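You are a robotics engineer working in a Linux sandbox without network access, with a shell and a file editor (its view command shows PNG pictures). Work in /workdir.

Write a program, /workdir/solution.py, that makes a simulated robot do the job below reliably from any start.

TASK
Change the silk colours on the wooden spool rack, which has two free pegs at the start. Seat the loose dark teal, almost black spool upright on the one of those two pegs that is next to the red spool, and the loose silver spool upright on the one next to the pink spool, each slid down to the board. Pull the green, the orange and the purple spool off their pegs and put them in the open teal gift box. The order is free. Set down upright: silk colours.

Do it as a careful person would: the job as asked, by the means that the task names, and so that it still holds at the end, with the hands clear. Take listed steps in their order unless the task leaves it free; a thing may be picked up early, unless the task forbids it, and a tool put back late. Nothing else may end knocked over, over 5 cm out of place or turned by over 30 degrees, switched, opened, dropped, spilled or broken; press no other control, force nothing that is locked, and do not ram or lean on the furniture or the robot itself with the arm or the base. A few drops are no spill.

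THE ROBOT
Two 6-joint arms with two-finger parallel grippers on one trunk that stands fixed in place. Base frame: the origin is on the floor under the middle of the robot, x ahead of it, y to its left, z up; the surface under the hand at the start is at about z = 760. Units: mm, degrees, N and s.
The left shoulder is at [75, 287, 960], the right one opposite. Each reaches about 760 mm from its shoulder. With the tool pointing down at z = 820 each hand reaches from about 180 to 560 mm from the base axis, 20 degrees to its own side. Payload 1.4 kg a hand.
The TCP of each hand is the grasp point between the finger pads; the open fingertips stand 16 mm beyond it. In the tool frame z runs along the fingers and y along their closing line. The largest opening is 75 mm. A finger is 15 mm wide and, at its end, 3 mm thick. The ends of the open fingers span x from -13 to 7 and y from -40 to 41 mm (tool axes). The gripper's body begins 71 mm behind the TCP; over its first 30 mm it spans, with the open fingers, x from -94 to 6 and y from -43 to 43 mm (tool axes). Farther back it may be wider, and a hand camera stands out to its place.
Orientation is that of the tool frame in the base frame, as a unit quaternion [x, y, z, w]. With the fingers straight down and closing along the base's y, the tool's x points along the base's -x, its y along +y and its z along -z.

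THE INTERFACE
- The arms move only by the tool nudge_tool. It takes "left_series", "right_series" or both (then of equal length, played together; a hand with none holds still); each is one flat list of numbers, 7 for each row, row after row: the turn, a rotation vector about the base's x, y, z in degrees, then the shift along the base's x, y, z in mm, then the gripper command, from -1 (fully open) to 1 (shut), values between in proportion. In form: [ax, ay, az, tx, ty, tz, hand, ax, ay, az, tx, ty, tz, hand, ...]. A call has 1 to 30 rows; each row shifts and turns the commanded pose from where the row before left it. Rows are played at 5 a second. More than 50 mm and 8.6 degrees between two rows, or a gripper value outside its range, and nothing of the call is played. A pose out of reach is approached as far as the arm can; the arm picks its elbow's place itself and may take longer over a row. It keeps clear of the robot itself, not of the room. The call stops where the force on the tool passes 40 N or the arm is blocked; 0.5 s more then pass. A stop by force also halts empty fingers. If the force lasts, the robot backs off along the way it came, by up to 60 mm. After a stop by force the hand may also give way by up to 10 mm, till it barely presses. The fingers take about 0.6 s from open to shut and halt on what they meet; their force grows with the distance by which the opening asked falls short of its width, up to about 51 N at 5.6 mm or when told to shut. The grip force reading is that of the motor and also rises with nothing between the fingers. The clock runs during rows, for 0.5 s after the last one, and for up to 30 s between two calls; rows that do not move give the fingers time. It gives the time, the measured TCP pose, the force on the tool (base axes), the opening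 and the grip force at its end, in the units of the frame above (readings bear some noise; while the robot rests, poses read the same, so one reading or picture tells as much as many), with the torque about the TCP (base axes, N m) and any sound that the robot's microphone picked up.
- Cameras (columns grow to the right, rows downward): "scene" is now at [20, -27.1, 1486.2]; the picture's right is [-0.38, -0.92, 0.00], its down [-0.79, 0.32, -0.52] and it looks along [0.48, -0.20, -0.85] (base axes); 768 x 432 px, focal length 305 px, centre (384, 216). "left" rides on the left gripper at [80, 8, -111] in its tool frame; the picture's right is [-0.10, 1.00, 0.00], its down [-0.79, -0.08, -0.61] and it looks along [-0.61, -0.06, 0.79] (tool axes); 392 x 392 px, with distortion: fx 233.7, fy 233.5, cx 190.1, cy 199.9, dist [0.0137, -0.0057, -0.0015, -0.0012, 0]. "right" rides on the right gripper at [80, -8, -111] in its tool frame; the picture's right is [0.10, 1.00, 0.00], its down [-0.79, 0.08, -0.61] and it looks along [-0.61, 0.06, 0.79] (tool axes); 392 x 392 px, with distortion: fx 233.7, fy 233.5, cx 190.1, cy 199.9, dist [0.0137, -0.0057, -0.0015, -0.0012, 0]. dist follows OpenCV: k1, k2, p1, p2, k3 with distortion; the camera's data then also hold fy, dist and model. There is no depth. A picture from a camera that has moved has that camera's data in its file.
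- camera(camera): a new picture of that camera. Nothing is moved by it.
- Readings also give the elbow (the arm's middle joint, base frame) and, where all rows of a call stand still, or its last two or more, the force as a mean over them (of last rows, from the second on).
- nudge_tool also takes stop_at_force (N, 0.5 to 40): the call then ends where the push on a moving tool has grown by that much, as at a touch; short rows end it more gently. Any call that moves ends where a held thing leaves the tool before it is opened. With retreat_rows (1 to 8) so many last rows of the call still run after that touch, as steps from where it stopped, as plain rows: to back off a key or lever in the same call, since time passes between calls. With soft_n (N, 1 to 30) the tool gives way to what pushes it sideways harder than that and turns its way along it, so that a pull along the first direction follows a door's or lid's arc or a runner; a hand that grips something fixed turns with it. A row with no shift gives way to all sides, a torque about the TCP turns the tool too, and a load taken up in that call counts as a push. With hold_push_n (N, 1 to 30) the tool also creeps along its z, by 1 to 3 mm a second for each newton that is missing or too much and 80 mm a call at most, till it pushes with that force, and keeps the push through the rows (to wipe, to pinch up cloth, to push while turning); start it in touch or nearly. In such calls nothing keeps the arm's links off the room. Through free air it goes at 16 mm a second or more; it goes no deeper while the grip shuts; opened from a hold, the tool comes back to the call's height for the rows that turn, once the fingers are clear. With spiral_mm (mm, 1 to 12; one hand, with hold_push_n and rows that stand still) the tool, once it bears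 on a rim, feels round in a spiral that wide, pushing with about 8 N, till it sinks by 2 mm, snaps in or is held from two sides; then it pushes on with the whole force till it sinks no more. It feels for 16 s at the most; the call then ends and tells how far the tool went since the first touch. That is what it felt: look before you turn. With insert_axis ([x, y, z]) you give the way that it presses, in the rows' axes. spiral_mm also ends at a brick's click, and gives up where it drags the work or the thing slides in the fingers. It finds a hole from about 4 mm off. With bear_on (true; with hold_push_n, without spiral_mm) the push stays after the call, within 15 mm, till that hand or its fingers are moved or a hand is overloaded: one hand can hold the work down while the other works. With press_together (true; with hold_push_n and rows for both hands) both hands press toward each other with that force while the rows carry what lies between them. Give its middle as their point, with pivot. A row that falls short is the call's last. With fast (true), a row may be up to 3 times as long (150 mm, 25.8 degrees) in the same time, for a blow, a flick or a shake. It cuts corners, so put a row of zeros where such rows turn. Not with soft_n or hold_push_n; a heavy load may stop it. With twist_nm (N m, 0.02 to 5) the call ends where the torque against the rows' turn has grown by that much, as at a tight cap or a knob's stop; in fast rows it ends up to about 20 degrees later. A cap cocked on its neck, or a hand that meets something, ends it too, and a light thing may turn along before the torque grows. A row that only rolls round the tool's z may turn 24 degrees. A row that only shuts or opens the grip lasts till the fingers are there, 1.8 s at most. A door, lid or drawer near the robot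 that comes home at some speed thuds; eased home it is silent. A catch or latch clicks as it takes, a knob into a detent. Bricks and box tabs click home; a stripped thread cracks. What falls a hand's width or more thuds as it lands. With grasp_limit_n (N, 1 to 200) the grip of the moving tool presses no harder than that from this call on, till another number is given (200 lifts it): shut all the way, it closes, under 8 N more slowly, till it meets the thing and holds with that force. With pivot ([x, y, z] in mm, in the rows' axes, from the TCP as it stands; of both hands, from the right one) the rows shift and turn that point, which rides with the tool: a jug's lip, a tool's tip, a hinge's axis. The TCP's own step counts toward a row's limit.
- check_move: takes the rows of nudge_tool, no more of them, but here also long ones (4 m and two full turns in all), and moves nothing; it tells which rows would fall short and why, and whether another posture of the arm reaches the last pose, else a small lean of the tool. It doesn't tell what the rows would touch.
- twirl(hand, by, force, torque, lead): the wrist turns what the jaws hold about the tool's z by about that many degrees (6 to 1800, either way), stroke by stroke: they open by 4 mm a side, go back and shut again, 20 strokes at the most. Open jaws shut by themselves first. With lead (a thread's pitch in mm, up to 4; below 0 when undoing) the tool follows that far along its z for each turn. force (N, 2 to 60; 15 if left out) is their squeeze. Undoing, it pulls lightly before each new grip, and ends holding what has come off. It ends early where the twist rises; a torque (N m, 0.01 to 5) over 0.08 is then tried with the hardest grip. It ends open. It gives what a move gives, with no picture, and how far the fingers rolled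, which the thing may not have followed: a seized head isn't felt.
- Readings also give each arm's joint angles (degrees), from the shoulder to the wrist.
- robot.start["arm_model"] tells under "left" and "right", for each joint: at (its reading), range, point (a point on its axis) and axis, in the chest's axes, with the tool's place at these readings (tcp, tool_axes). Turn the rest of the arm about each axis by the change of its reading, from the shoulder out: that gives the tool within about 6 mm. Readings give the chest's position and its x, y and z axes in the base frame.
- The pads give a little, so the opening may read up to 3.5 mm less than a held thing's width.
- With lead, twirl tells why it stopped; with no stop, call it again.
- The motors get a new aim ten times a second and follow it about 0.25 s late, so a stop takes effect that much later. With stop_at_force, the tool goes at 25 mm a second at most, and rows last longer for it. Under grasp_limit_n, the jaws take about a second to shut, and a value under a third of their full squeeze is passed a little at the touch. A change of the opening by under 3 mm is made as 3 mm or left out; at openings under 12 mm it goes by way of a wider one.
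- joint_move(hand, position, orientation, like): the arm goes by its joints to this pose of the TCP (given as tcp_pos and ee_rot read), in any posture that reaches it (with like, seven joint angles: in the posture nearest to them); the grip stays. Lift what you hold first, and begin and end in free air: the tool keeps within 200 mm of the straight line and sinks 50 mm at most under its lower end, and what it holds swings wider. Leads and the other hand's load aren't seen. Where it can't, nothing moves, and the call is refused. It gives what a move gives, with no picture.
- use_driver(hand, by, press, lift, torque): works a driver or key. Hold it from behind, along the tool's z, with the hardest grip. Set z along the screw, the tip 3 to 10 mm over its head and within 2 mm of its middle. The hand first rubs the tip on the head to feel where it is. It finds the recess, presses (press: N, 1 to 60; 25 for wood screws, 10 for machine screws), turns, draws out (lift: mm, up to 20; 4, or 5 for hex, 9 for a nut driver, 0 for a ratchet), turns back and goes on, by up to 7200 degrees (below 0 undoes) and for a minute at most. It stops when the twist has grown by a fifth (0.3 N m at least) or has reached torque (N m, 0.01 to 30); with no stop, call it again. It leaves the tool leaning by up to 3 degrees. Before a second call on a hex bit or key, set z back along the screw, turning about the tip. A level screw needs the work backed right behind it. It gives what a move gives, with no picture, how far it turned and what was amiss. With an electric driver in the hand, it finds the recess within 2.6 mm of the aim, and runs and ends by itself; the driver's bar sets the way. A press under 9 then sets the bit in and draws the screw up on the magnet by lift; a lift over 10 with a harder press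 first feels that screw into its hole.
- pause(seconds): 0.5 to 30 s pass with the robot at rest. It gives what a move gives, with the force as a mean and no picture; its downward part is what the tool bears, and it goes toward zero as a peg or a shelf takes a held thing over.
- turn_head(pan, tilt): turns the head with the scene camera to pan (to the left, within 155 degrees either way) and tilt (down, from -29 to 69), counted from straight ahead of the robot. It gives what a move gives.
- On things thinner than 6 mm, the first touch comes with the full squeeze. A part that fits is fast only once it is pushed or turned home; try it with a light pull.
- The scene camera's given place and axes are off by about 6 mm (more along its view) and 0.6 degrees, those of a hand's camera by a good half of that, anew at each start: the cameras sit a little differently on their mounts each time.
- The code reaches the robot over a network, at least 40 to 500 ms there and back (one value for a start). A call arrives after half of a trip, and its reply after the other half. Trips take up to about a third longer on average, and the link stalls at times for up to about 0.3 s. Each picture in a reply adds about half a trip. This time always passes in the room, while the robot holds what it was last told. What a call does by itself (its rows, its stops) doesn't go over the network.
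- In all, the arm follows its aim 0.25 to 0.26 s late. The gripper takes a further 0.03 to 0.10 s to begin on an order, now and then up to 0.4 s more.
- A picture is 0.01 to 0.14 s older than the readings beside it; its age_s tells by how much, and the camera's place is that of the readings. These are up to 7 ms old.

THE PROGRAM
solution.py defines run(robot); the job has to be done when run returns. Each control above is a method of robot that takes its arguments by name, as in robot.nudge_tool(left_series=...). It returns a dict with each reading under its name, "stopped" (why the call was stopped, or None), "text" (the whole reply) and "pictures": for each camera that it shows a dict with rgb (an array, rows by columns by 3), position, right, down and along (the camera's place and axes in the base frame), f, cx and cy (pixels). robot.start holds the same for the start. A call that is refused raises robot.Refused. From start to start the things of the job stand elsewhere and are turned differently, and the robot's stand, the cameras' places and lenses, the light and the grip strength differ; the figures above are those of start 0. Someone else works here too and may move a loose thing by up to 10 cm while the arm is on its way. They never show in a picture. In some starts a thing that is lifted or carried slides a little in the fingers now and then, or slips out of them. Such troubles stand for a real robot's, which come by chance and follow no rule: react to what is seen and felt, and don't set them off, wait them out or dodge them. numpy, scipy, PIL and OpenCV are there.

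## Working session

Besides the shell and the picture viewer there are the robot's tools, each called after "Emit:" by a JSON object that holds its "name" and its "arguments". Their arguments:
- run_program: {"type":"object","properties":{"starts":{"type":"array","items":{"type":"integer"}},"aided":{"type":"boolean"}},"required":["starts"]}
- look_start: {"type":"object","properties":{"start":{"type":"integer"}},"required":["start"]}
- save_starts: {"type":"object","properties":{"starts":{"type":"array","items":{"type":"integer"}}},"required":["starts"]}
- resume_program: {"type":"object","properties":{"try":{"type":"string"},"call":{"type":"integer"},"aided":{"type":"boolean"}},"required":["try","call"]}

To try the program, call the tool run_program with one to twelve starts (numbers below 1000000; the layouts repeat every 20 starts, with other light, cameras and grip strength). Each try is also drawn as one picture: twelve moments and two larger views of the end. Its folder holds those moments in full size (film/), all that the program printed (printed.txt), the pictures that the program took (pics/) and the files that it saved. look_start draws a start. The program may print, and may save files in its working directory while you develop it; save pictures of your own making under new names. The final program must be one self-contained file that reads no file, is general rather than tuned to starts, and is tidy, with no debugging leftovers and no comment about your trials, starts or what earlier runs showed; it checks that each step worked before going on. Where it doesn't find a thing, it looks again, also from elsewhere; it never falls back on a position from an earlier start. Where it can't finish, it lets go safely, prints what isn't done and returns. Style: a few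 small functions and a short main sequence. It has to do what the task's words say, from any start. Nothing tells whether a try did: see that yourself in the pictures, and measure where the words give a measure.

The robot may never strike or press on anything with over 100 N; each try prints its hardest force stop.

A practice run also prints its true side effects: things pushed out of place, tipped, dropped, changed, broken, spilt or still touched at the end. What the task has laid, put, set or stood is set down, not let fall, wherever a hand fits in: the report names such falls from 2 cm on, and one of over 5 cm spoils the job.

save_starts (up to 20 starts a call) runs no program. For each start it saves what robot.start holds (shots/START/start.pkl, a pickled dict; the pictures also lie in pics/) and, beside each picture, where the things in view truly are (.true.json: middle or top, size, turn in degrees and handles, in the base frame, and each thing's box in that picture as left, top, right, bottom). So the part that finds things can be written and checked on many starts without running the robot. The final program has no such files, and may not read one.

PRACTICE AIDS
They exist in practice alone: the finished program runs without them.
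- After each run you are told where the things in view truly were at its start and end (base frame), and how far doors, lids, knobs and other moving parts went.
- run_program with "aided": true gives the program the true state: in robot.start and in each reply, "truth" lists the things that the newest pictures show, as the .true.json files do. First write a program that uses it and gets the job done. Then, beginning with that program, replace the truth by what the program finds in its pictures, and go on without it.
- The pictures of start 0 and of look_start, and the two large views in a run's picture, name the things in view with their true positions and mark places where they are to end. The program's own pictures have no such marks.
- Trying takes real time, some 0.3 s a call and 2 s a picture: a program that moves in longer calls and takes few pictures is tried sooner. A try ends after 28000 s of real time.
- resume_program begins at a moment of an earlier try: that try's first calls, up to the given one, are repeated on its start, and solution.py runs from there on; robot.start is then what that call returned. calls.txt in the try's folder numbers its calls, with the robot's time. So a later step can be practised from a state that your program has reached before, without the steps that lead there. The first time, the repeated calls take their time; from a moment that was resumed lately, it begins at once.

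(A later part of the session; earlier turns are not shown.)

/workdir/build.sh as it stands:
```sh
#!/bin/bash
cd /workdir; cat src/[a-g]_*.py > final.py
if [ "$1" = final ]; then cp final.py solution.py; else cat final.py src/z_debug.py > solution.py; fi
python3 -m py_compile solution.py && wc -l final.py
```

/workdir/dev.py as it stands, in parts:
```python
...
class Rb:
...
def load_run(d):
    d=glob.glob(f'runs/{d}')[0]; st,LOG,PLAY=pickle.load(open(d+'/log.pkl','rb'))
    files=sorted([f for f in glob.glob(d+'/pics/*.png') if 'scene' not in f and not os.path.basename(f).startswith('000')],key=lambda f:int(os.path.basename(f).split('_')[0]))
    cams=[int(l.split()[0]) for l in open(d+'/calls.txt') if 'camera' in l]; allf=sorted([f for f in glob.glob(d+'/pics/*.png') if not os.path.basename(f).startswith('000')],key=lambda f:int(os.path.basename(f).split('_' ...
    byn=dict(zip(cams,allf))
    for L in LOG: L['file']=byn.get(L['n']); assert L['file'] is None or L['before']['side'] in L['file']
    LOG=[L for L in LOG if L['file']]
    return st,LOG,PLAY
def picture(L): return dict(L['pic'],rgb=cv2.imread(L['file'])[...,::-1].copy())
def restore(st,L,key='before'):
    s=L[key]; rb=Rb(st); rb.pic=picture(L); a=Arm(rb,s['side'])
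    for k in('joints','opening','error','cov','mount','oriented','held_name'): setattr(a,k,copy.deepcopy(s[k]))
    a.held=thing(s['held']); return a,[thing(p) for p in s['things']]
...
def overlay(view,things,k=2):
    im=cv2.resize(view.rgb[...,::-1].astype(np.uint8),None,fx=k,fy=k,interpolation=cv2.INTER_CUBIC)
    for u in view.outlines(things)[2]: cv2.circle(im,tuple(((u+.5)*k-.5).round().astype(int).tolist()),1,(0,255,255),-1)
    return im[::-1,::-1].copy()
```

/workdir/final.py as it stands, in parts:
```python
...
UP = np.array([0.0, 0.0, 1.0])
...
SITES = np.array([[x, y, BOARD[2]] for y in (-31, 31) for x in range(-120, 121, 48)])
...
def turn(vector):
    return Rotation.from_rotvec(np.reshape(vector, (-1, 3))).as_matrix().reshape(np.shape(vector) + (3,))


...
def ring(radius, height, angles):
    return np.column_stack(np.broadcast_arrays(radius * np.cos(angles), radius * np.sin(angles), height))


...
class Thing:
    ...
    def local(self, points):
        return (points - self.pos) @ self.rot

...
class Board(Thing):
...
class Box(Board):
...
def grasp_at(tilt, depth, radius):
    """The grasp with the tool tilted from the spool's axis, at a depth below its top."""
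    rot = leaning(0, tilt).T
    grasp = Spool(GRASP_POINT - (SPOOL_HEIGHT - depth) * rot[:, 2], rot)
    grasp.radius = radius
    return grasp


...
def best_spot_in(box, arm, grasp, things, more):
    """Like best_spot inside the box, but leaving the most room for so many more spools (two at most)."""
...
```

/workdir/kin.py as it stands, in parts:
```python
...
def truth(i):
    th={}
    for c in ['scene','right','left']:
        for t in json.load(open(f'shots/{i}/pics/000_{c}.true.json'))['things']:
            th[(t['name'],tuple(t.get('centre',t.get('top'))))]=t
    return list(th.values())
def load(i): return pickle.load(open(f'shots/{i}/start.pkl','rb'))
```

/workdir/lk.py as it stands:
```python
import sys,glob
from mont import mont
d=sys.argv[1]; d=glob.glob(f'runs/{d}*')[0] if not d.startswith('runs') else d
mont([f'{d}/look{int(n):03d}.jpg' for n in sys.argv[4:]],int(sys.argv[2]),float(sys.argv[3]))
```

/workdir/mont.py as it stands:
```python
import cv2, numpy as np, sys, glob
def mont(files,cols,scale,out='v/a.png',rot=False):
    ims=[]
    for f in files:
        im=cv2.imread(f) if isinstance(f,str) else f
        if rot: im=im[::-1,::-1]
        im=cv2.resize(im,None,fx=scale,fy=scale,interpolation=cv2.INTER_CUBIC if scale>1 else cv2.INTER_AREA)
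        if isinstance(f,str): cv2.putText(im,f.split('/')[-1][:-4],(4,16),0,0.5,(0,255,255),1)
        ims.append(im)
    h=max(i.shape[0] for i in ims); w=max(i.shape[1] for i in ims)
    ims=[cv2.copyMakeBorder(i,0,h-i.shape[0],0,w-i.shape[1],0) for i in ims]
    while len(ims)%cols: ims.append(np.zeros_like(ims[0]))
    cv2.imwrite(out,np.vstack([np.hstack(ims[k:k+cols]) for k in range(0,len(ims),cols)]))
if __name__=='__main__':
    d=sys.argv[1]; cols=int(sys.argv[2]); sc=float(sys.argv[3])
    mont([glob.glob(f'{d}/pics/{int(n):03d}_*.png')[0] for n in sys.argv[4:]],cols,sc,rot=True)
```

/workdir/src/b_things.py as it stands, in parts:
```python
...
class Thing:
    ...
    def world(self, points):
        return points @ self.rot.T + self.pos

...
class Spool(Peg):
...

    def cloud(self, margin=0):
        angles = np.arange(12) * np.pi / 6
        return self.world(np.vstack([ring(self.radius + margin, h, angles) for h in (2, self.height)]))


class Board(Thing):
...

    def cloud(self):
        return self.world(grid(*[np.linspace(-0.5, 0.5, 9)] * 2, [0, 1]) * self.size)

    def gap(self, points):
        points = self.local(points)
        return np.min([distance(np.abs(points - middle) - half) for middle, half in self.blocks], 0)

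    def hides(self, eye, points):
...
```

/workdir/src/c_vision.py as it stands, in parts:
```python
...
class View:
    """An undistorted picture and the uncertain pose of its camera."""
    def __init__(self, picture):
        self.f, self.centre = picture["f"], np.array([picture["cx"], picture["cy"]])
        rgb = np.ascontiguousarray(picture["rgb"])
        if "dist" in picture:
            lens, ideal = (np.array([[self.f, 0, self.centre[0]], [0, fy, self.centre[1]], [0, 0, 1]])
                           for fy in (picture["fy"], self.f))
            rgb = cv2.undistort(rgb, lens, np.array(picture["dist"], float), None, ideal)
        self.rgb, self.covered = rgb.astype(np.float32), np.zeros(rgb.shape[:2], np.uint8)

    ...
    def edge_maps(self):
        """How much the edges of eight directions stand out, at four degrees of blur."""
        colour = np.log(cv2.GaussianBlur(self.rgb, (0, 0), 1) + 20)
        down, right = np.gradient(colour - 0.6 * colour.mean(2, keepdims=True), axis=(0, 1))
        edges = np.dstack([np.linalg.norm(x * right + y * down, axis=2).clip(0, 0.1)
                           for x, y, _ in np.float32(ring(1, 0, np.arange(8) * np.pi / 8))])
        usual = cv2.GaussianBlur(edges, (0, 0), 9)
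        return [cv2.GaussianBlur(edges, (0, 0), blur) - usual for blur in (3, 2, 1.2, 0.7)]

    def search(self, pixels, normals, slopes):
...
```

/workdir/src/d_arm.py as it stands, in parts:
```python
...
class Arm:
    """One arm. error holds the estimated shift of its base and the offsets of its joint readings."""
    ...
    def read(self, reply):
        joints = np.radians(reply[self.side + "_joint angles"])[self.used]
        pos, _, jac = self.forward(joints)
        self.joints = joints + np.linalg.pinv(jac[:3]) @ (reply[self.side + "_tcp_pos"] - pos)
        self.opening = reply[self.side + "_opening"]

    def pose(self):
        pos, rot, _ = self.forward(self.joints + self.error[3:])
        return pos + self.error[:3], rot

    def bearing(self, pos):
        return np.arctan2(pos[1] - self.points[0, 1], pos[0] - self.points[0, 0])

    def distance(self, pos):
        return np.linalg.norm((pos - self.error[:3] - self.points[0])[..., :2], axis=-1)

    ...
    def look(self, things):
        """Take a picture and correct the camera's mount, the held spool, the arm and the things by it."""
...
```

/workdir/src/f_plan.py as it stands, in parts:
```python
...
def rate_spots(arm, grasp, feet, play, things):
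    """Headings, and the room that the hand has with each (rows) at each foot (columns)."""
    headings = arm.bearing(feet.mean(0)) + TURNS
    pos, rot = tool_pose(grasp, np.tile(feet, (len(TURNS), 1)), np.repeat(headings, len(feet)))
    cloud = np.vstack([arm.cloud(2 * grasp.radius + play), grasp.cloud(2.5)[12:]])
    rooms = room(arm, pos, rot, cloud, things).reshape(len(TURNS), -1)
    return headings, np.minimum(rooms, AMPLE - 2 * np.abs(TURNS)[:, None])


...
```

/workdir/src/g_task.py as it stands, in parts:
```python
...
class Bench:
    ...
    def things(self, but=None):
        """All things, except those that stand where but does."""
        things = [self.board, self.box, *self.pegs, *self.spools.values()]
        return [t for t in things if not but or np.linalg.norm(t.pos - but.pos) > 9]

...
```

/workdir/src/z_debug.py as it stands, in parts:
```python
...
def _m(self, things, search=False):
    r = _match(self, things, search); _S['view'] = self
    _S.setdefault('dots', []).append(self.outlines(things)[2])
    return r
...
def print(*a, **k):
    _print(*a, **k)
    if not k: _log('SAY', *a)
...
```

```bash
cd /workdir && python3 - <<'E'
import re
p='src/b_things.py'; s=open(p).read()
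s=s.replace('''    def cloud(self, margin=0):
        angles = np.arange(12) * np.pi / 6
        return self.world(np.vstack([ring(self.radius + margin, h, angles) for h in (2, self.height)]))
''','''    def cloud(self):
        return self.world(np.vstack([ring(self.radius, h, np.arange(12) * np.pi / 6) for h in (2, self.height)]))

    def waist(self):
        """Points through and closely around the middle, to keep clear of other things."""
        return self.world(np.vstack([ring(r, self.height / 2, np.arange(12) * np.pi / 6) for r in (5, self.radius + 1.5)]))
''')
open(p,'w').write(s)
p='src/f_plan.py'; s=open(p).read()
s=s.replace('grasp.cloud(2.5)[12:]','grasp.waist()')
open(p,'w').write(s)
E
./build.sh; cat dev.py | head -40; export OMP_NUM_THREADS=1; (python3 mock.py 12 10 19 3 7 > /tmp/m1 2>&1 &  python3 mock.py 2 9 0 1 13 > /tmp/m2 2>&1; wait); cat /tmp/m1 /tmp/m2
```

```text
1013 final.py
import pickle,time,glob,copy,json,os
exec(open('final.py').read())
from mont import mont
import kin
np.set_printoptions(precision=2,suppress=True,linewidth=200)
def thing(p):
    if p is None: return None
    t=object.__new__(globals()[p[0]]); t.__dict__.update({k:(float(v) if v.ndim==0 else v.copy()) for k,v in p[2].items()}); t.name=p[1]; return t
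class Rb:
    def __init__(s,st): s.start=st
    def camera(s,camera): return dict(pictures={camera:s.pic})
def load_run(d):
    d=glob.glob(f'runs/{d}')[0]; st,LOG,PLAY=pickle.load(open(d+'/log.pkl','rb'))
    files=sorted([f for f in glob.glob(d+'/pics/*.png') if 'scene' not in f and not os.path.basename(f).startswith('000')],key=lambda f:int(os.path.basename(f).split('_')[0]))
    cams=[int(l.split()[0]) for l in open(d+'/calls.txt') if 'camera' in l]; allf=sorted([f for f in glob.glob(d+'/pics/*.png') if not os.path.basename(f).startswith('000')],key=lambda f:int(os.path.basename(f).split('_')[0]))
    byn=dict(zip(cams,allf))
    for L in LOG: L['file']=byn.get(L['n']); assert L['file'] is None or L['before']['side'] in L['file']
    LOG=[L for L in LOG if L['file']]
    return st,LOG,PLAY
def picture(L): return dict(L['pic'],rgb=cv2.imread(L['file'])[...,::-1].copy())
def restore(st,L,key='before'):
    s=L[key]; rb=Rb(st); rb.pic=picture(L); a=Arm(rb,s['side'])
    for k in('joints','opening','error','cov','mount','oriented','held_name'): setattr(a,k,copy.deepcopy(s[k]))
    a.held=thing(s['held']); return a,[thing(p) for p in s['things']]
def hand_view(a,L):
    view=View(picture(L)).place(*a.mount)
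    for cloud in (*Fingers(a.opening).clouds(), grid([-80, 8], [-70, 70], [-71, -95])): view.cover(cloud)
    if a.held: view.cover(a.held.cloud(),6)
    pos,rot=a.pose(); return view.place(pos+rot@a.mount[0],rot@a.mount[1],np.diag([4,4,4,.02,.02,.02])**2)
def overlay(view,things,k=2):
    im=cv2.resize(view.rgb[...,::-1].astype(np.uint8),None,fx=k,fy=k,interpolation=cv2.INTER_CUBIC)
    for u in view.outlines(things)[2]: cv2.circle(im,tuple(((u+.5)*k-.5).round().astype(int).tolist()),1,(0,255,255),-1)
    return im[::-1,::-1].copy()
12 te:R41(9)>Peg(4.6) si:R21(10)>Peg(6.4) SL[-70  60]r5.1t69 pu:R33(6)>Boa[ -30 -130] pu:L53(10)>Box(0.7) or:R49(9)>Boa[-120 -130] or:L45(10)>Box(0.5) gr:R61(4)>Boa[ -90 -130] gr:L45(10)>Box(-0.7) SL[ 56 -48]r5.5t65 | OK;  81
10 te:R41(9)>Peg(7.4) si:R17(9)>Peg(6.5) SL[-50  20]r5.4t61 pu:L61(6)>Box(-0.3) or:L61(4)>Boa[ -60 -130] or:L53(10)>Box(0.4) gr:R49(8)>Boa[-150 -130] gr:L49(10)>Box(0.8) SL[ 33 -13]r5.6t57 | OK;  55
19 te:R25(10)>Peg(5.8) si:R17(9)>Peg(7.1) SL[-40  15]r6.2t61 pu:L53(7)>Box(1.7) or:L49(5)>Box(1.6) gr:L49(3)>Box(1.2) SL[23 -9]r5.6t57 | OK;  30
3 te:L37(10)>Peg(6.9) si:R21(8)>Peg(7.5) SL[-25   0]r5.3t53 pu:L53(7)>Box(-0.8) or:L45(2)>Box(-0.3) gr:L57(10)>Box(1.8) | OK;  35
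7 te:R33(7)>Peg(9.5) si:R17(8)>Peg(6.4) pu:R29(9)>Boa[ -60 -130] pu:L53(10)>Box(1.3) or:L61(4)>Box(-0.6) | there is no room for the green spool; there is no room for the green spool; there is no room for the green spool; there is no room for the green spool; there is no room for the green spool; there is no room for the green spool; there is no room for the green spool; there is no room for the green spo 98
2 te:R25(8)>Peg(10.0) si:R13(8)>Peg(7.4) pu:L53(8)>Box(0.2) or:L49(6)>Box(-0.1) gr:R33(9)>Boa[-150 -130] gr:L45(10)>Boa[ -90 -130] gr:L45(10)>Box(0.9) | OK;  53
9 te:R41(7)>Peg(9.2) si:R21(9)>Peg(6.5) pu:R37(9)>Boa[ -60 -130] pu:L53(10)>Box(1.7) or:R49(9)>Boa[-120 -130] or:L45(10)>Box(1.7) gr:R61(5)>Boa[ -90 -130] gr:L45(10)>Box(1.8) | OK;  76
0 te:R21(9)>Peg(7.8) si:R13(8)>Peg(7.2) pu:L49(7)>Box(2.7) or:L45(3)>Box(1.6) gr:L49(6)>Box(2.9) | OK;  43
1 te:L29(8)>Peg(8.5) si:R13(8)>Peg(6.0) pu:L41(7)>Box(4.0) or:L37(5)>Box(3.2) gr:L41(7)>Box(2.9) | OK;  74
13 te:L37(10)>Peg(7.4) si:R21(10)>Peg(7.7) pu:L49(7)>Box(3.3) or:L49(6)>Box(2.8) gr:L49(4)>Box(1.5) | OK;  56
```

```bash
cd /workdir && python3 lk.py 010_start32 3 0.6 $(ls runs/010_start32 | grep -o 'look[0-9]*' | sed 's/look//' | awk '$1>=629 && $1<=688' | tail -9 | tr '\n' ' '); awk -F'[][]' '$2>=625 && $2<=690' runs/010_start32/out.txt | cut -c1-200
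```

```text
[625] SURVEY board [ 573.5 -115.9  760. ] box [742.9  32.4 760. ] {'green': [680.0, -46.0], 'silver': [531.0, -111.0], 'teal': [601.0, -43.0], 'purple': [762.0, 23.0], 'orange': [404.0, -121.0]} 12 {'
[625] SLIDE [-55  45   0]
[628]   look l [481.7 -43.7 951.5] d [ 2.4 -1.   1.4] Boa9 Box8 Peg7 Peg8 gre4 pin9 sil9 tea9 red9 pur9 ora9 
[629]   opening 26 -> 25.5 force 0.0 [481.  -44.2 951.6]
[631]   look l [717.7 -10.4 947.9] d [ 6.9 -7.8 30. ]  
[633]   look l [709.6  -7.4 953. ] d [-1.  -6.7  5.4]  
[638]   look l [711.5   1.5 953.3] d [2.1 2.1 2. ]  
[647]   look l [708.8 -18.  902.9] d [ -1.7 -17.1  27. ] Box0 gre1 pur2 
[647] SAY Starting afresh, since the hand camera shows something else than expected
[651] SURVEY board [ 573.5 -115.9  760. ] box [743.   32.5 760. ] {'green': [680.0, -46.0], 'silver': [531.0, -112.0], 'teal': [601.0, -43.0], 'purple': [762.0, 22.0], 'orange': [404.0, -121.0]} 12 {'
[654]   look l [479.9 -18.5 934.9] d [  2.8  22.3 -13.7] Boa9 Box9 Peg8 Peg8 gre5 pin9 sil9 tea9 red9 pur9 ora9 
[654] SLIDE [-65  45   0]
[655]   opening 26 -> 25.5 force 0.0 [479.9 -18.7 935. ]
[657]   look l [709.2 -18.7 943.3] d [  2.2 -15.5  28.5]  
[659]   look l [711.3  -0.4 945.6] d [1.3 0.6 2.4]  
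[671]   look l [706.5   8.  865.1] d [ -3.3   9.4 -12.4] Boa1 Box1 gre3 red1 
[671] SAY Starting afresh, since the hand camera shows something else than expected
[676] SURVEY board [ 573.5 -115.9  760. ] box [743.   32.5 760. ] {'green': [680.0, -45.0], 'silver': [531.0, -111.0], 'teal': [601.0, -43.0], 'purple': [762.0, 22.0], 'orange': [404.0, -121.0]} 12 {'
[679]   look l [480.4 -19.2 936. ] d [  2.7  22.2 -13.2] Boa9 Box9 Peg9 Peg7 gre4 pin9 sil9 tea9 red9 pur9 ora9 
[679] SLIDE [-65  45   0]
[680]   opening 26 -> 25.5 force 0.1 [480.4 -19.3 936.2]
[683]   look l [719.4  -4.2 943.5] d [ 7.7 -2.5 25.7]  
[688]   look l [708.5  -4.3 922.5] d [ 1.8 -4.5 -2.2] Box3 gre4 
[688] SAY Starting afresh, since the hand camera shows something else than expected
```

```bash
cd /workdir && python3 lk.py 010_start32 3 0.55 628 631 633 638 647 657 659 671 688
```

```text
(no output)
```

View /workdir/v/a.png

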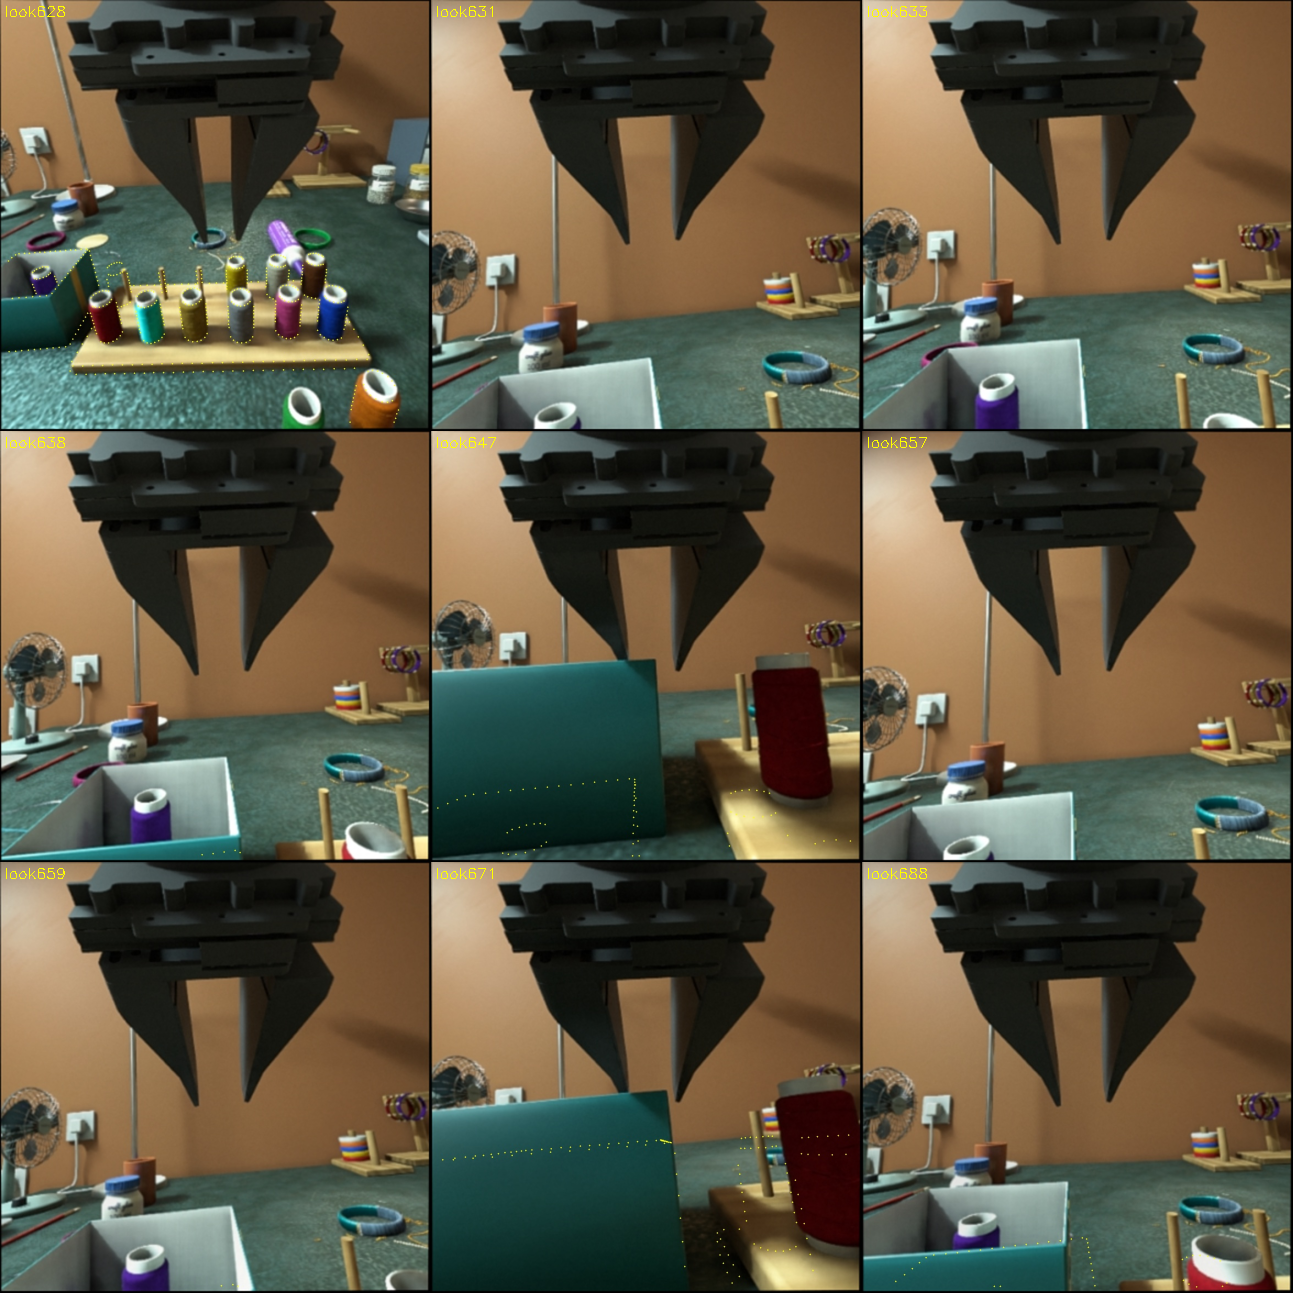

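```bash
cd /workdir && cat t20.py t22.py
```

```text
# replay of the estimator over recorded looks
exec(open('dev.py').read())
import sys
def replay(name,s,verbose=False):
    st,LOG,_=load_run(name); th=kin.truth(s%20); rk=[t for t in th if t['name']=='spool rack'][0]
    rb=Rb(st); arms={k:Arm(rb,k) for k in('left','right')}; mine={}; prev={}; out=[]; fitsall=[]
    for L in LOG:
        B=L['before']; a=arms[B['side']]; rb.pic=picture(L); a.joints,a.opening=B['joints'],B['opening']
        if not B['oriented']: a.forget()
        W=[]
        for k,p in enumerate(B['things']):
            key=(p[1],k if p[0]=='Peg' else 0)
            if key not in prev or not np.allclose(prev[key][2]['pos'],p[2]['pos']): mine[key]=thing(p)
            W.append(mine[key])
        if B['held'] and not a.held:
            sp=mine[(B['held_name'][:3],0)]; old=thing(B['held']); po=thing(prev[(B['held_name'][:3],0)])
            # tool pose at the grasp: the joints of the closing play
            P=[p for p in _ if p[0]<L['n'] and p[1]==a.side and np.allclose(p[4][-1],p[2])][-1]; j=a.joints; a.joints=P[5]; pos,rot=a.pose(); a.joints=j
            hd=unit(np.cross(rot[:,1],UP)); a.held=Spool((sp.pos-pos)@rot*[1,0,1],rot.T@turn(np.arctan2(hd[1],hd[0])*UP)); a.held.radius=sp.radius; g0=copy.deepcopy(a.held); errs=[]; out.append((a.side[0],B['held_name'],round(sp.radius,1),errs))
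        if not B['held']: a.held=None
        try: f=a.look(W)
        except Trouble: f={}
        fitsall.append((L['n'],B['oriented'],{getattr(t,'name','HELD'):v for t,v in f.items()}))
        for k,p in enumerate(L['after']['things']): prev[(p[1],k if p[0]=='Peg' else 0)]=p
        if a.held and L['truth']:
            b=W[0]; r=[x for x in L['truth'] if x['name']=='spool rack']; rk=r[0] if r else rk
            Rz=b.rot@turn(np.radians(rk['yaw'])*UP).T
            if Rz[0,0]<0: Rz=Rz@turn(np.pi*UP)
            T=lambda p:b.pos+Rz@(np.array(p)-np.r_[rk['centre'][:2],760]); pos,rot=a.pose(); c=lambda h:pos+rot@h.world(28.5*UP)
            x=min([x for x in L['truth'] if 'silk' in x['name']],key=lambda x:np.linalg.norm(T(x['centre'])-c(g0)))
            hd=unit(np.cross(rot[:,1],UP)); F=np.array([hd,np.cross(UP,hd),UP])
            errs.append(np.r_[F@(c(a.held)-T(x['centre'])),(F@(c(a.held)-c(g0)))[2],f.get(a.held,1)])
    for sd,n,r,e in out:
        e=np.array(e); print(s,sd,n,r,'err',np.median(e[:,:3],0),'+-',e[:,:3].std(0),'slide',e[:,3].round(1),'minfit',e[:,4].min().round(2))
    print('  first looks',[(n,round(float(np.median(list(f.values()) or [0])),2)) for n,o,f in fitsall if not o],'min median later',min(round(float(np.median(list(f.values()) or [0])),2) for n,o,f in fitsall if o))
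    return fitsall
if __name__=='__main__':
    for s in sys.argv[1:]: replay(f'008_start{s}',int(s))
exec(open('t20.py').read().replace("if __name__","if 0 and __name__"))
import io,contextlib
ims=[]; _m=View.match; last={}
def m(v,W,search=False):
    r=_m(v,W,search); last['v']=v; return r
View.match=m; _look=Arm.look
def look(a,W):
    f=_look(a,W); ims.append(overlay(last['v'],W)); print(len(ims),np.r_[a.error[:3],np.degrees(a.error[3:])],{getattr(t,'name','H'):round(float(v),1) for t,v in f.items()}) if len(ims)<5 else 0; return f
Arm.look=look
replay(sys.argv[1],int(sys.argv[2]))
cv2.imwrite('v/a.png',np.hstack([ims[int(k)] for k in sys.argv[3:]]))
```

```bash
cd /workdir && python3 - <<'E'
from mont import mont
import glob
mont([glob.glob(f'shots/{i}/pics/*scene.png')[0] for i in (12,10,19,3,7,2)],2,0.85)
E
```

```text
(no output)
```

View /workdir/v/a.png

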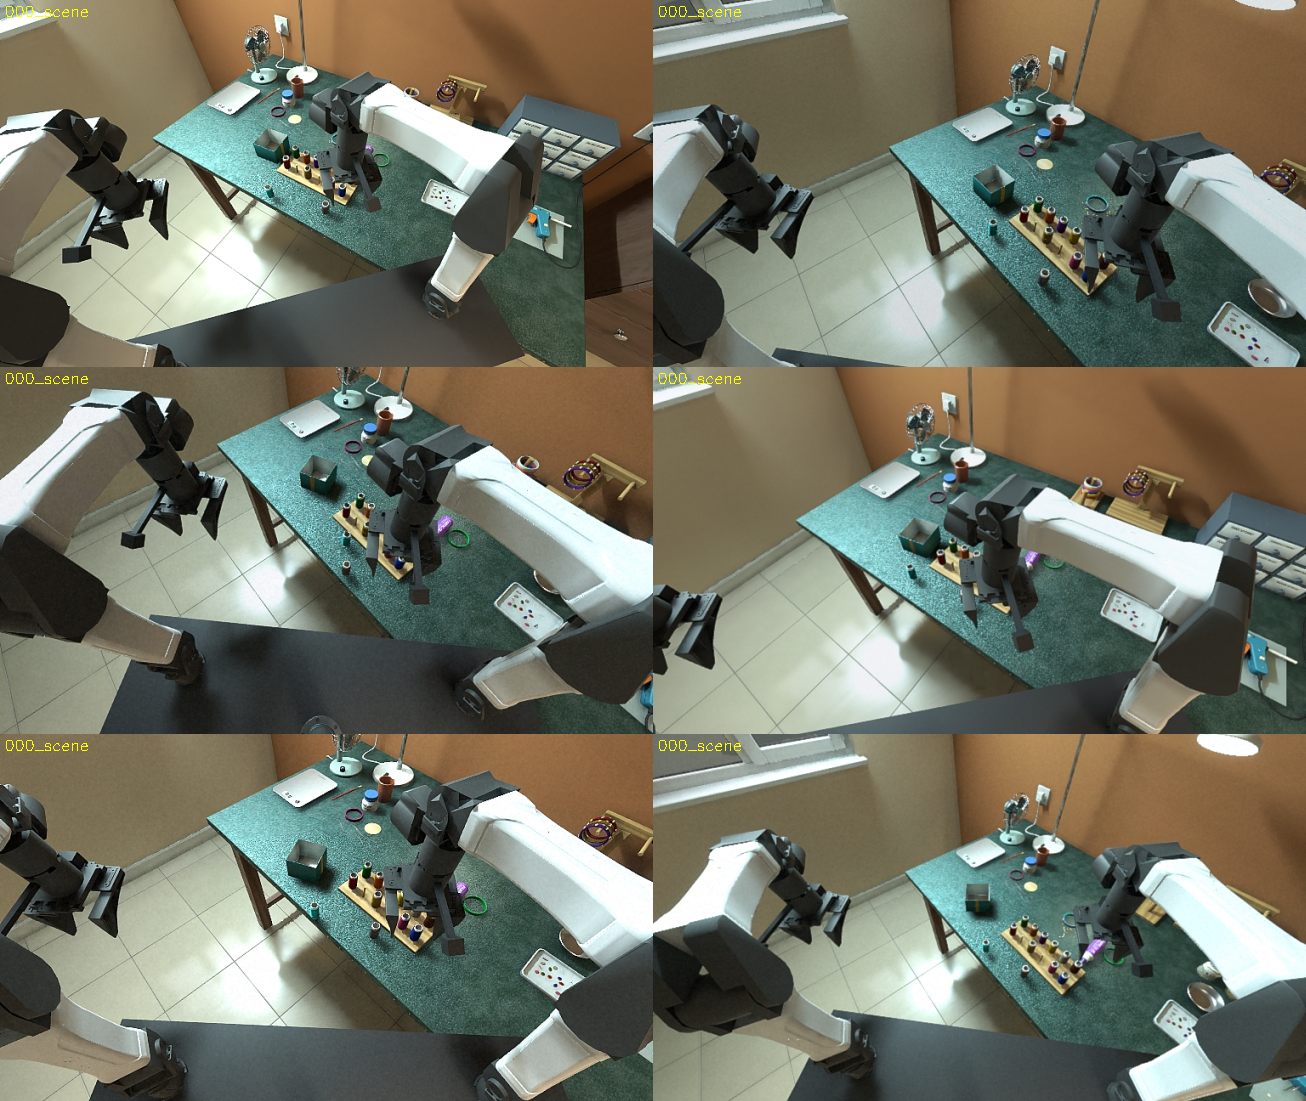

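```bash
cd /workdir && python3 - <<'E'
p='src/c_vision.py'; s=open(p).read()
s=s.replace('''            rgb = cv2.undistort(rgb, lens, np.array(picture["dist"], float), None, ideal)
''','''            maps = cv2.initUndistortRectifyMap(lens, np.array(picture["dist"], float), None, ideal, rgb.shape[1::-1], cv2.CV_32F)
            rgb = cv2.remap(rgb, *maps, cv2.INTER_LINEAR, borderMode=cv2.BORDER_REPLICATE)
''')
s=s.replace('''        return [cv2.GaussianBlur(edges, (0, 0), blur) - usual for blur in (3, 2, 1.2, 0.7)]
''','''        inside = np.pad(self.covered[1:-1, 1:-1] == 0, 1)[..., None]
        return [(cv2.GaussianBlur(edges, (0, 0), blur) - usual) * inside for blur in (3, 2, 1.2, 0.7)]
''')
open(p,'w').write(s)
E
./build.sh; cat > t30.py <<'E'
# single-look replay from the recorded state:  t30.py RUN n...
exec(open('dev.py').read())
import sys
st,LOG,_=load_run(sys.argv[1]); ims=[]; _m=View.match; last={}
def m(v,W,search=False):
    r=_m(v,W,search); last['v']=v; return r
View.match=m
for n in sys.argv[2:]:
    k=[k for k,L in enumerate(LOG) if L['n']==int(n)][0]; L=LOG[k]; a,W=restore(st,L)
    a.last_look=[P for P in LOG[:k] if P['before']['side']==a.side][-1]['before']['joints']; p=a.pose()[0]; f=a.look(W)
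    print(n,'d',a.pose()[0]-p,{getattr(t,'name','H'):round(float(v),1) for t,v in f.items()}); im=overlay(last['v'],W); cv2.putText(im,n,(5,30),0,1,(0,255,255),2); ims.append(cv2.resize(im,None,fx=.55,fy=.55,interpolation=cv2.INTER_AREA))
while len(ims)%3: ims.append(0*ims[0])
cv2.imwrite('v/a.png',np.vstack([np.hstack(ims[k:k+3]) for k in range(0,len(ims),3)]))
E
awk -F'[][]' '($2>=453 && $2<=472)||($2>=329&&$2<=372)' runs/010_start32/out.txt | cut -c1-150; python3 t30.py 010_start32 631 657 683 470 346 371
```

```text
1015 final.py
[329]   look l [480.2 -38.  950. ] d [1.2 0.8 2.2] HELD8 Boa9 Box8 Peg9 gre9 pin9 sil9 tea8 red9 pur9 held [39.4  0.  34.9] 56.8 op 26.8
[329]   room 1.8
[329] PUT Box [713.9  67.8 763. ] [-20.  -5.   3.] -31 t 591.5
[331]   look l [705.6  70.1 911. ] d [-3.2 -3.  -1.8] HELD7 Box9 gre8 pur7 held [39.4  0.  34.9] 56.8 op 26.8
[337]   look l [708.7  71.  891.5] d [ 1.2  0.4 -1.6] HELD7 Box8 gre9 pur9 held [39.4  0.  35. ] 56.8 op 26.8
[346]   look l [712.2  70.2 869. ] d [0.7 1.  1.7] Box4 gre3 pur1 held [39.4  0.  35. ] 56.8 op 26.8
[346] SAY Starting afresh, since the hand camera shows something else than expected
[351] SURVEY board [ 573.5 -115.9  760. ] box [699.2  76.5 760. ] {'green': [681.0, -53.0], 'silver': [531.0, -111.0], 'teal': [602.0, -43.0], 'purple
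[354]   look l [482.2 -14.8 933.3] d [  1.4  22.8 -13.6] HELD7 Boa9 Box8 gre9 pin9 sil9 tea9 red9 pur8 held [39.5  0.  35. ] 56.8 op 26.8
[354]   room 1.8
[354] PUT Box [717.5  65.9 763. ] [-20.  -5.   3.] -31 t 642.2
[356]   look l [706.4  62.6 910.3] d [-5.4 -7.8 -2.9] HELD8 Boa5 Box9 gre8 pur8 held [39.4  0.  34.9] 56.8 op 26.8
[358]   look l [711.4  69.6 910. ] d [-0.5  0.1 -0.5] HELD7 Box9 gre7 pur7 held [39.4  0.  34.9] 56.8 op 26.8
[364]   look l [711.5  69.9 887.3] d [ 2.5 -0.7 -0.7] HELD6 Box9 gre8 pur8 held [39.4  0.  34.9] 56.8 op 26.8
[371]   look l [714.7  68.2 867.1] d [ 0.3  0.3 -0.3] Box2 gre6 held [39.4  0.  34.9] 56.8 op 26.8
[371] SAY Starting afresh, since the hand camera shows something else than expected
[453]   look l [647.5  53.6 913.7] d [-0.1 -0.1 -1. ] Boa6 Box9 Peg9 gre9 tea9 red8 pur8 
[453] TAKE left green 61 -30 [681.2 -52.  774. ] t 853.9
[454]   opening 43.1 -> 43.7 force 0.1 [647.8  52.6 917.1]
[456]   look l [678.6 -52.3 918.8] d [ 2.4 -0.8 -3.3] gre9 
[461]   look l [674.5 -50.  917.6] d [-1.3 -0.7 -0.5] gre9 
[470]   look l [677.3 -49.8 879.1] d [ 0.5  0.7 -1. ] Box6 gre4 tea3 red1 
[470] SAY Starting afresh, since the hand camera shows something else than expected
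631 d [-5.43 -2.8  -2.83] {'Box': 0.9, 'gre': 0.2, 'pur': 0.9}
657 d [-4.08 -6.36 -1.34] {'Box': 0.9, 'gre': 0.3, 'pur': 1.0}
683 d [-3.36 -6.13 -2.37] {'Box': 0.9, 'gre': 0.3, 'pur': 1.0}
470 d [ 0.03  1.4  -0.98] {'Box': 0.7, 'gre': 0.5, 'tea': 0.3, 'red': 0.3}
346 d [0.5  1.02 1.45] {'Box': 0.5, 'gre': 0.3, 'pur': 0.1}
371 d [-1.74 -0.82 -0.2 ] {'Box': 0.3, 'gre': 0.3}
```

View /workdir/v/a.png

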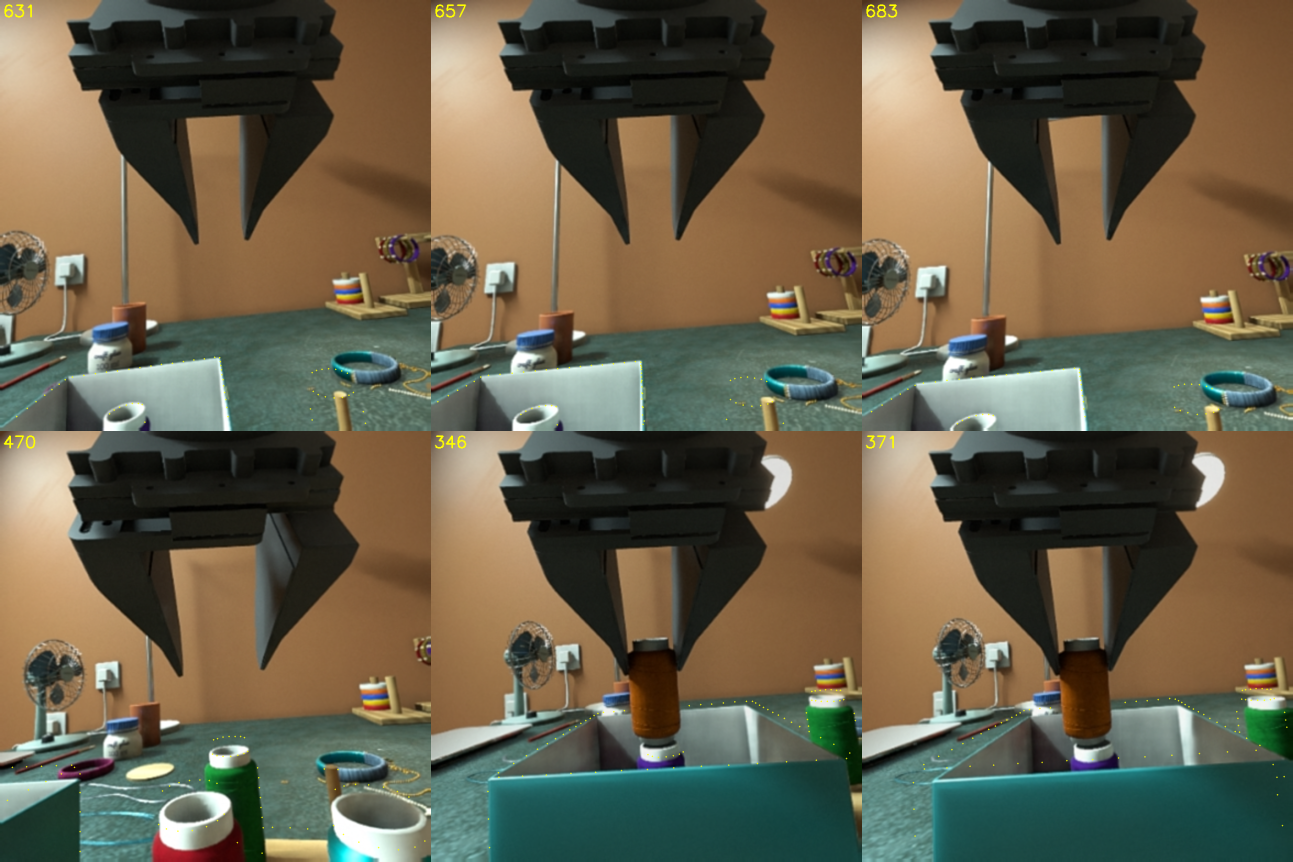

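```bash
cd /workdir && awk -F'[][]' '($2>=455 && $2<=470)||($2>=330&&$2<=346)' runs/010_start32/moves.txt | cut -c1-150; cat > t31.py <<'E'
# always-search replay, from recorded state; prints error steps
exec(open('dev.py').read().replace("open('final.py').read()","open('final.py').read().replace('search=travel > 10 or not self.oriented','search=True')"))
import sys
st,LOG,_=load_run(sys.argv[1])
for n in sys.argv[2:]:
    k=[k for k,L in enumerate(LOG) if L['n']==int(n)][0]; L=LOG[k]
    for mult in (1,3):
        a,W=restore(st,L); a.drift=a.drift*mult
        a.last_look=[P for P in LOG[:k] if P['before']['side']==a.side][-1]['before']['joints']; p=a.pose()[0]; e=a.error.copy(); tr=np.degrees(a.joints-a.last_look); f=a.look(W); e=a.error-e
        print(n,mult,'travel',tr.round(1),'d',a.pose()[0]-p,e[:3],np.degrees(e[3:]),{getattr(t,'name','H'):round(float(v),1) for t,v in f.items()})
E
python3 t31.py 010_start32 470 346 371
```

```text
[330] l [707.5  71.9 915. ] [ 1.4  1.2 -2.2] 0.5 [-9.3  2.6 -0.7] 26.8
[332] l [707.2  71.1 911. ] [ 0.2  0.5 -2.9] 0.3 [ 4.2 -1.2  0.8] 26.8
[333] l [707.2  71.1 911. ] [-0.6  0.3 -2.3] 0.4 [ 2.  -0.7 -1. ] 26.8
[334] l [707.2  71.1 901.4] [-1.3 -0.1 -5.7] 0.6 [ 8.6 -2.2 -0.5] 26.8
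[335] l [707.2  71.1 894.1] [0.7 1.2 0.9] 0.3 [ 4.7 -1.8  0. ] 26.8
[336] l [707.2  71.1 894.1] [ 0.3 -0.6 -1. ] 0.2 [10.4 -2.6 -0.3] 26.8
[338] l [706.7  71.2 891.5] [ 0.4  1.7 -0.5] 0.2 [ 9.1 -3.7  0. ] 26.8
[339] l [706.7  71.2 891.5] [-0.3  0.1 -0.6] 0.1 [-0.7  0.1 -1.8] 26.8
[340] l [706.7  71.2 880.3] [ 0.2 -0.5  1. ] 0.4 [ 0.4 -0.1  1.3] 26.8
[341] l [706.7  71.2 869.7] [ 0.7 -0.1 -0.2] 0.3 [ 2.  -1.   1.6] 26.8
[342] l [706.7  71.2 859.1] [ 3.8 -1.6  9.1] 1.6 [ 1.9 -0.6  3.6] 26.8
[343] l [706.7  71.2 859.1] [ 5.5 -2.1  8.4] 2.3 [ 8.  -1.6  1.7] 26.8
[344] l [706.7  71.2 859.1] [ 5.2 -0.3  8.6] 1.7 [-1.7  0.2  3.4] 26.8
[345] l [706.7  71.2 859.1] [ 4.8 -2.   8.1] 1.6 [0.6 0.4 3.9] 26.8
[455] l [676.7 -49.4 915. ] [-0.4 -2.1  7.1] 1.0 [ 2.4 -0.7 -0.3] 43.7
[457] l [676.5 -49.3 918.8] [-2.2  0.6 -9.8] 1.1 [ 8.9 -5.2 -0.8] 43.7
[458] l [676.5 -49.3 918.8] [ 1.6 -0.6  6.6] 0.7 [-1.3  1.1 -1.9] 43.7
[459] l [676.5 -49.3 918.8] [-1.  -0.4 -8.5] 0.5 [ 5.9 -3.1  0.3] 43.7
[460] l [676.5 -49.3 918.8] [-0.7 -0.1 -0.8] 0.2 [ 2.3 -1.1 -1.1] 43.7
[462] l [675.9 -49.6 917.6] [-0.7  0.7 -4.2] 0.6 [ 8.4 -4.4  0. ] 43.7
[463] l [675.9 -49.6 917.6] [-0.8 -0.3 -1.5] 0.2 [ 3.1 -1.4 -1.3] 43.7
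[464] l [675.9 -49.6 903.2] [ 0.3  0.4 -0.1] 0.2 [ 0.6 -0.4  2. ] 43.7
[465] l [675.9 -49.6 890.3] [-1.1 -0.3  0.4] 0.1 [-2.1  1.6  1.9] 43.7
[466] l [675.9 -49.6 877.4] [-1.2  1.6 -5.3] 0.3 [ 0.8 -0.5  2. ] 43.7
[467] l [675.9 -49.6 877.4] [-2.6  0.2 -5.5] 0.7 [-8.7  5.9  1.1] 43.7
[468] l [675.9 -49.6 877.4] [-0.1  1.2 -1.8] 0.2 [-6.   4.1  0.1] 43.7
[469] l [675.9 -49.6 877.4] [ 1.  -0.8  2.6] 0.3 [-5.3  3.4  0.3] 43.7
470 1 travel [-0.   1.4  6.6 -9.   0.2 -0. ] d [ 0.85 -1.17  2.87] [-0.16  0.83  0.07] [ 0.11 -0.01 -0.11 -0.56 -0.14 -0.67] {'Box': 1.0, 'gre': 1.0, 'tea': 0.6, 'red': 0.8}
470 3 travel [-0.   1.4  6.6 -9.   0.2 -0. ] d [ 0.58 -0.93  3.04] [-0.58  0.96  0.14] [ 0.11 -0.04 -0.03 -0.68 -0.1  -0.68] {'Box': 1.0, 'gre': 1.0, 'tea': 0.6, 'red': 0.7}
346 1 travel [-0.   1.1  4.7 -7.4 -0.3  0.1] d [-1.59  0.72  3.89] [-2.77  0.49  3.78] [ 0.11 -0.27  0.99 -1.47  0.75  0.37] {'Box': 0.9, 'gre': 1.0, 'pur': 0.9}
346 3 travel [-0.   1.1  4.7 -7.4 -0.3  0.1] d [-2.67  0.91  3.97] [-4.75  0.94  0.97] [ 0.23 -0.33  0.54 -1.13  1.35  0.73] {'Box': 0.9, 'gre': 1.0, 'pur': 1.0}
371 1 travel [ 0.1  0.2  5.6 -7.9 -0.1  0.2] d [0.29 2.38 4.16] [-1.15  0.82  3.35] [-0.13 -0.19  0.53 -0.84  0.15  0.15] {'Box': 0.9, 'gre': 0.8, 'pur': 0.7}
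371 3 travel [ 0.1  0.2  5.6 -7.9 -0.1  0.2] d [-0.27  2.62  4.22] [-2.12  0.75  1.12] [-0.14 -0.27  0.19 -0.46  0.3   0.23] {'Box': 0.9, 'gre': 0.8, 'pur': 0.9}
```

```bash
cd /workdir && python3 - <<'E'
p='src/d_arm.py'; s=open(p).read()
s=s.replace("search=travel > 10 or not self.oriented","search=True")
open(p,'w').write(s)
E
./build.sh; cat > t32.py <<'E'
exec(open('dev.py').read())
for i in range(20):
    st=kin.load(i); th=kin.truth(i); a=Arm(Rb(st),'left'); b=Arm(Rb(st),'right')
    r=[t for t in th if t['name']=='spool rack'][0]; x=[t for t in th if t['name']=='gift box'][0]
    B=Board(np.r_[r['centre'][:2],760],turn(np.radians(r['yaw'])*UP)); X=Box(np.r_[x['centre'][:2],760],turn(np.radians(x['yaw'])*UP))
    out=[]
    for d in (0,):
        out=[best_spot_in(X,a,grasp_at(t,10,13.5),[B,X],2)[0] for t in np.radians([29,33,37,41,45,49,53,57])]
    print(i,'box',round(a.distance(X.pos)),'rel',B.local(X.pos)[:2].round(),'yaw-bearing',round(np.degrees((np.radians(x['yaw'])-a.bearing(X.pos)+np.pi/4)%(np.pi/2)-np.pi/4)),'back L',a.distance(B.world(SITES[6:9])).round(),'R',b.distance(B.world(SITES[6:9])).round(),np.array(out).clip(-9).round(1))
E
OMP_NUM_THREADS=1 python3 t32.py
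```

```text
1015 final.py
0 box 617 rel [-256.  -33.] yaw-bearing -12 back L [646. 641. 640.] R [552. 508. 465.] [-9.  -5.  -1.8  0.3  1.9  2.3  2.1  1. ]
1 box 478 rel [-221. -143.] yaw-bearing -30 back L [605. 597. 592.] R [582. 536. 491.] [5.7 6.8 6.4 5.2 3.8 3.9 2.3 1.5]
2 box 652 rel [-338.  -31.] yaw-bearing 23 back L [646. 642. 641.] R [552. 508. 465.] [-9.  -9.  -8.  -6.7 -2.6 -0.8  0.4 -0.2]
3 box 682 rel [-242.    1.] yaw-bearing -17 back L [666. 654. 646.] R [644. 599. 555.] [-9.  -9.  -9.  -9.  -8.  -7.7 -3.3 -1.5]
4 box 607 rel [-231.  -78.] yaw-bearing 26 back L [666. 654. 646.] R [644. 599. 555.] [-8.  -2.6  0.3  1.4  2.1  2.5  2.1  0.9]
5 box 535 rel [-261. -124.] yaw-bearing -28 back L [646. 642. 641.] R [552. 508. 465.] [4.5 5.4 5.7 5.1 3.7 3.5 2.5 2.1]
6 box 556 rel [-265. -128.] yaw-bearing -45 back L [654. 646. 642.] R [597. 553. 509.] [2.5 3.9 4.8 5.4 3.5 3.7 3.  2.5]
7 box 655 rel [-280.  -74.] yaw-bearing 0 back L [703. 695. 691.] R [617. 574. 532.] [-9.  -9.  -9.  -6.5 -3.8 -1.   1.3  0.1]
8 box 580 rel [-299.  -70.] yaw-bearing -23 back L [605. 596. 591.] R [582. 536. 490.] [-0.8  1.3  2.5  2.9  3.2  3.   2.1  1.1]
9 box 615 rel [-247. -129.] yaw-bearing 42 back L [715. 704. 696.] R [663. 619. 576.] [-8.  -7.  -2.8  0.   1.6  1.8  1.8  1.1]
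10 box 702 rel [-276.  -20.] yaw-bearing -25 back L [703. 695. 691.] R [617. 574. 532.] [-9.  -9.  -9.  -9.  -9.  -9.  -8.  -5.9]
11 box 556 rel [-227.  -87.] yaw-bearing -25 back L [646. 642. 641.] R [552. 508. 465.] [1.8 3.7 4.7 4.4 3.4 3.6 2.1 1. ]
12 box 735 rel [-226.   16.] yaw-bearing -18 back L [715. 704. 696.] R [663. 619. 576.] [-9. -9. -9. -9. -9. -9. -9. -9.]
13 box 559 rel [-228. -132.] yaw-bearing -20 back L [665. 654. 646.] R [644. 599. 555.] [1.5 3.8 4.5 4.7 3.6 4.  2.1 2.2]
14 box 611 rel [-261.  -42.] yaw-bearing 6 back L [618. 606. 597.] R [629. 583. 537.] [-8.  -4.6 -1.   1.6  2.9  3.6  2.1  1.3]
15 box 605 rel [-274.  -27.] yaw-bearing -34 back L [605. 597. 592.] R [582. 536. 491.] [-8.  -3.1  0.4  1.7  2.2  2.   2.3  1.2]
16 box 600 rel [-284.  -88.] yaw-bearing 24 back L [654. 646. 642.] R [597. 553. 509.] [-6.8 -1.2  0.5  2.3  2.   2.4  2.1  1.4]
17 box 609 rel [-301.  -87.] yaw-bearing -17 back L [654. 646. 641.] R [597. 553. 509.] [-8.  -3.2 -0.1  1.4  2.2  3.4  2.1  1.2]
18 box 583 rel [-272. -132.] yaw-bearing 5 back L [665. 654. 646.] R [644. 599. 555.] [-2.3  1.   2.2  3.3  3.2  3.6  2.1  1.2]
19 box 690 rel [-305.    4.] yaw-bearing -2 back L [654. 646. 642.] R [597. 553. 509.] [-9.  -9.  -9.  -9.  -9.  -8.  -6.6 -4.2]
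```

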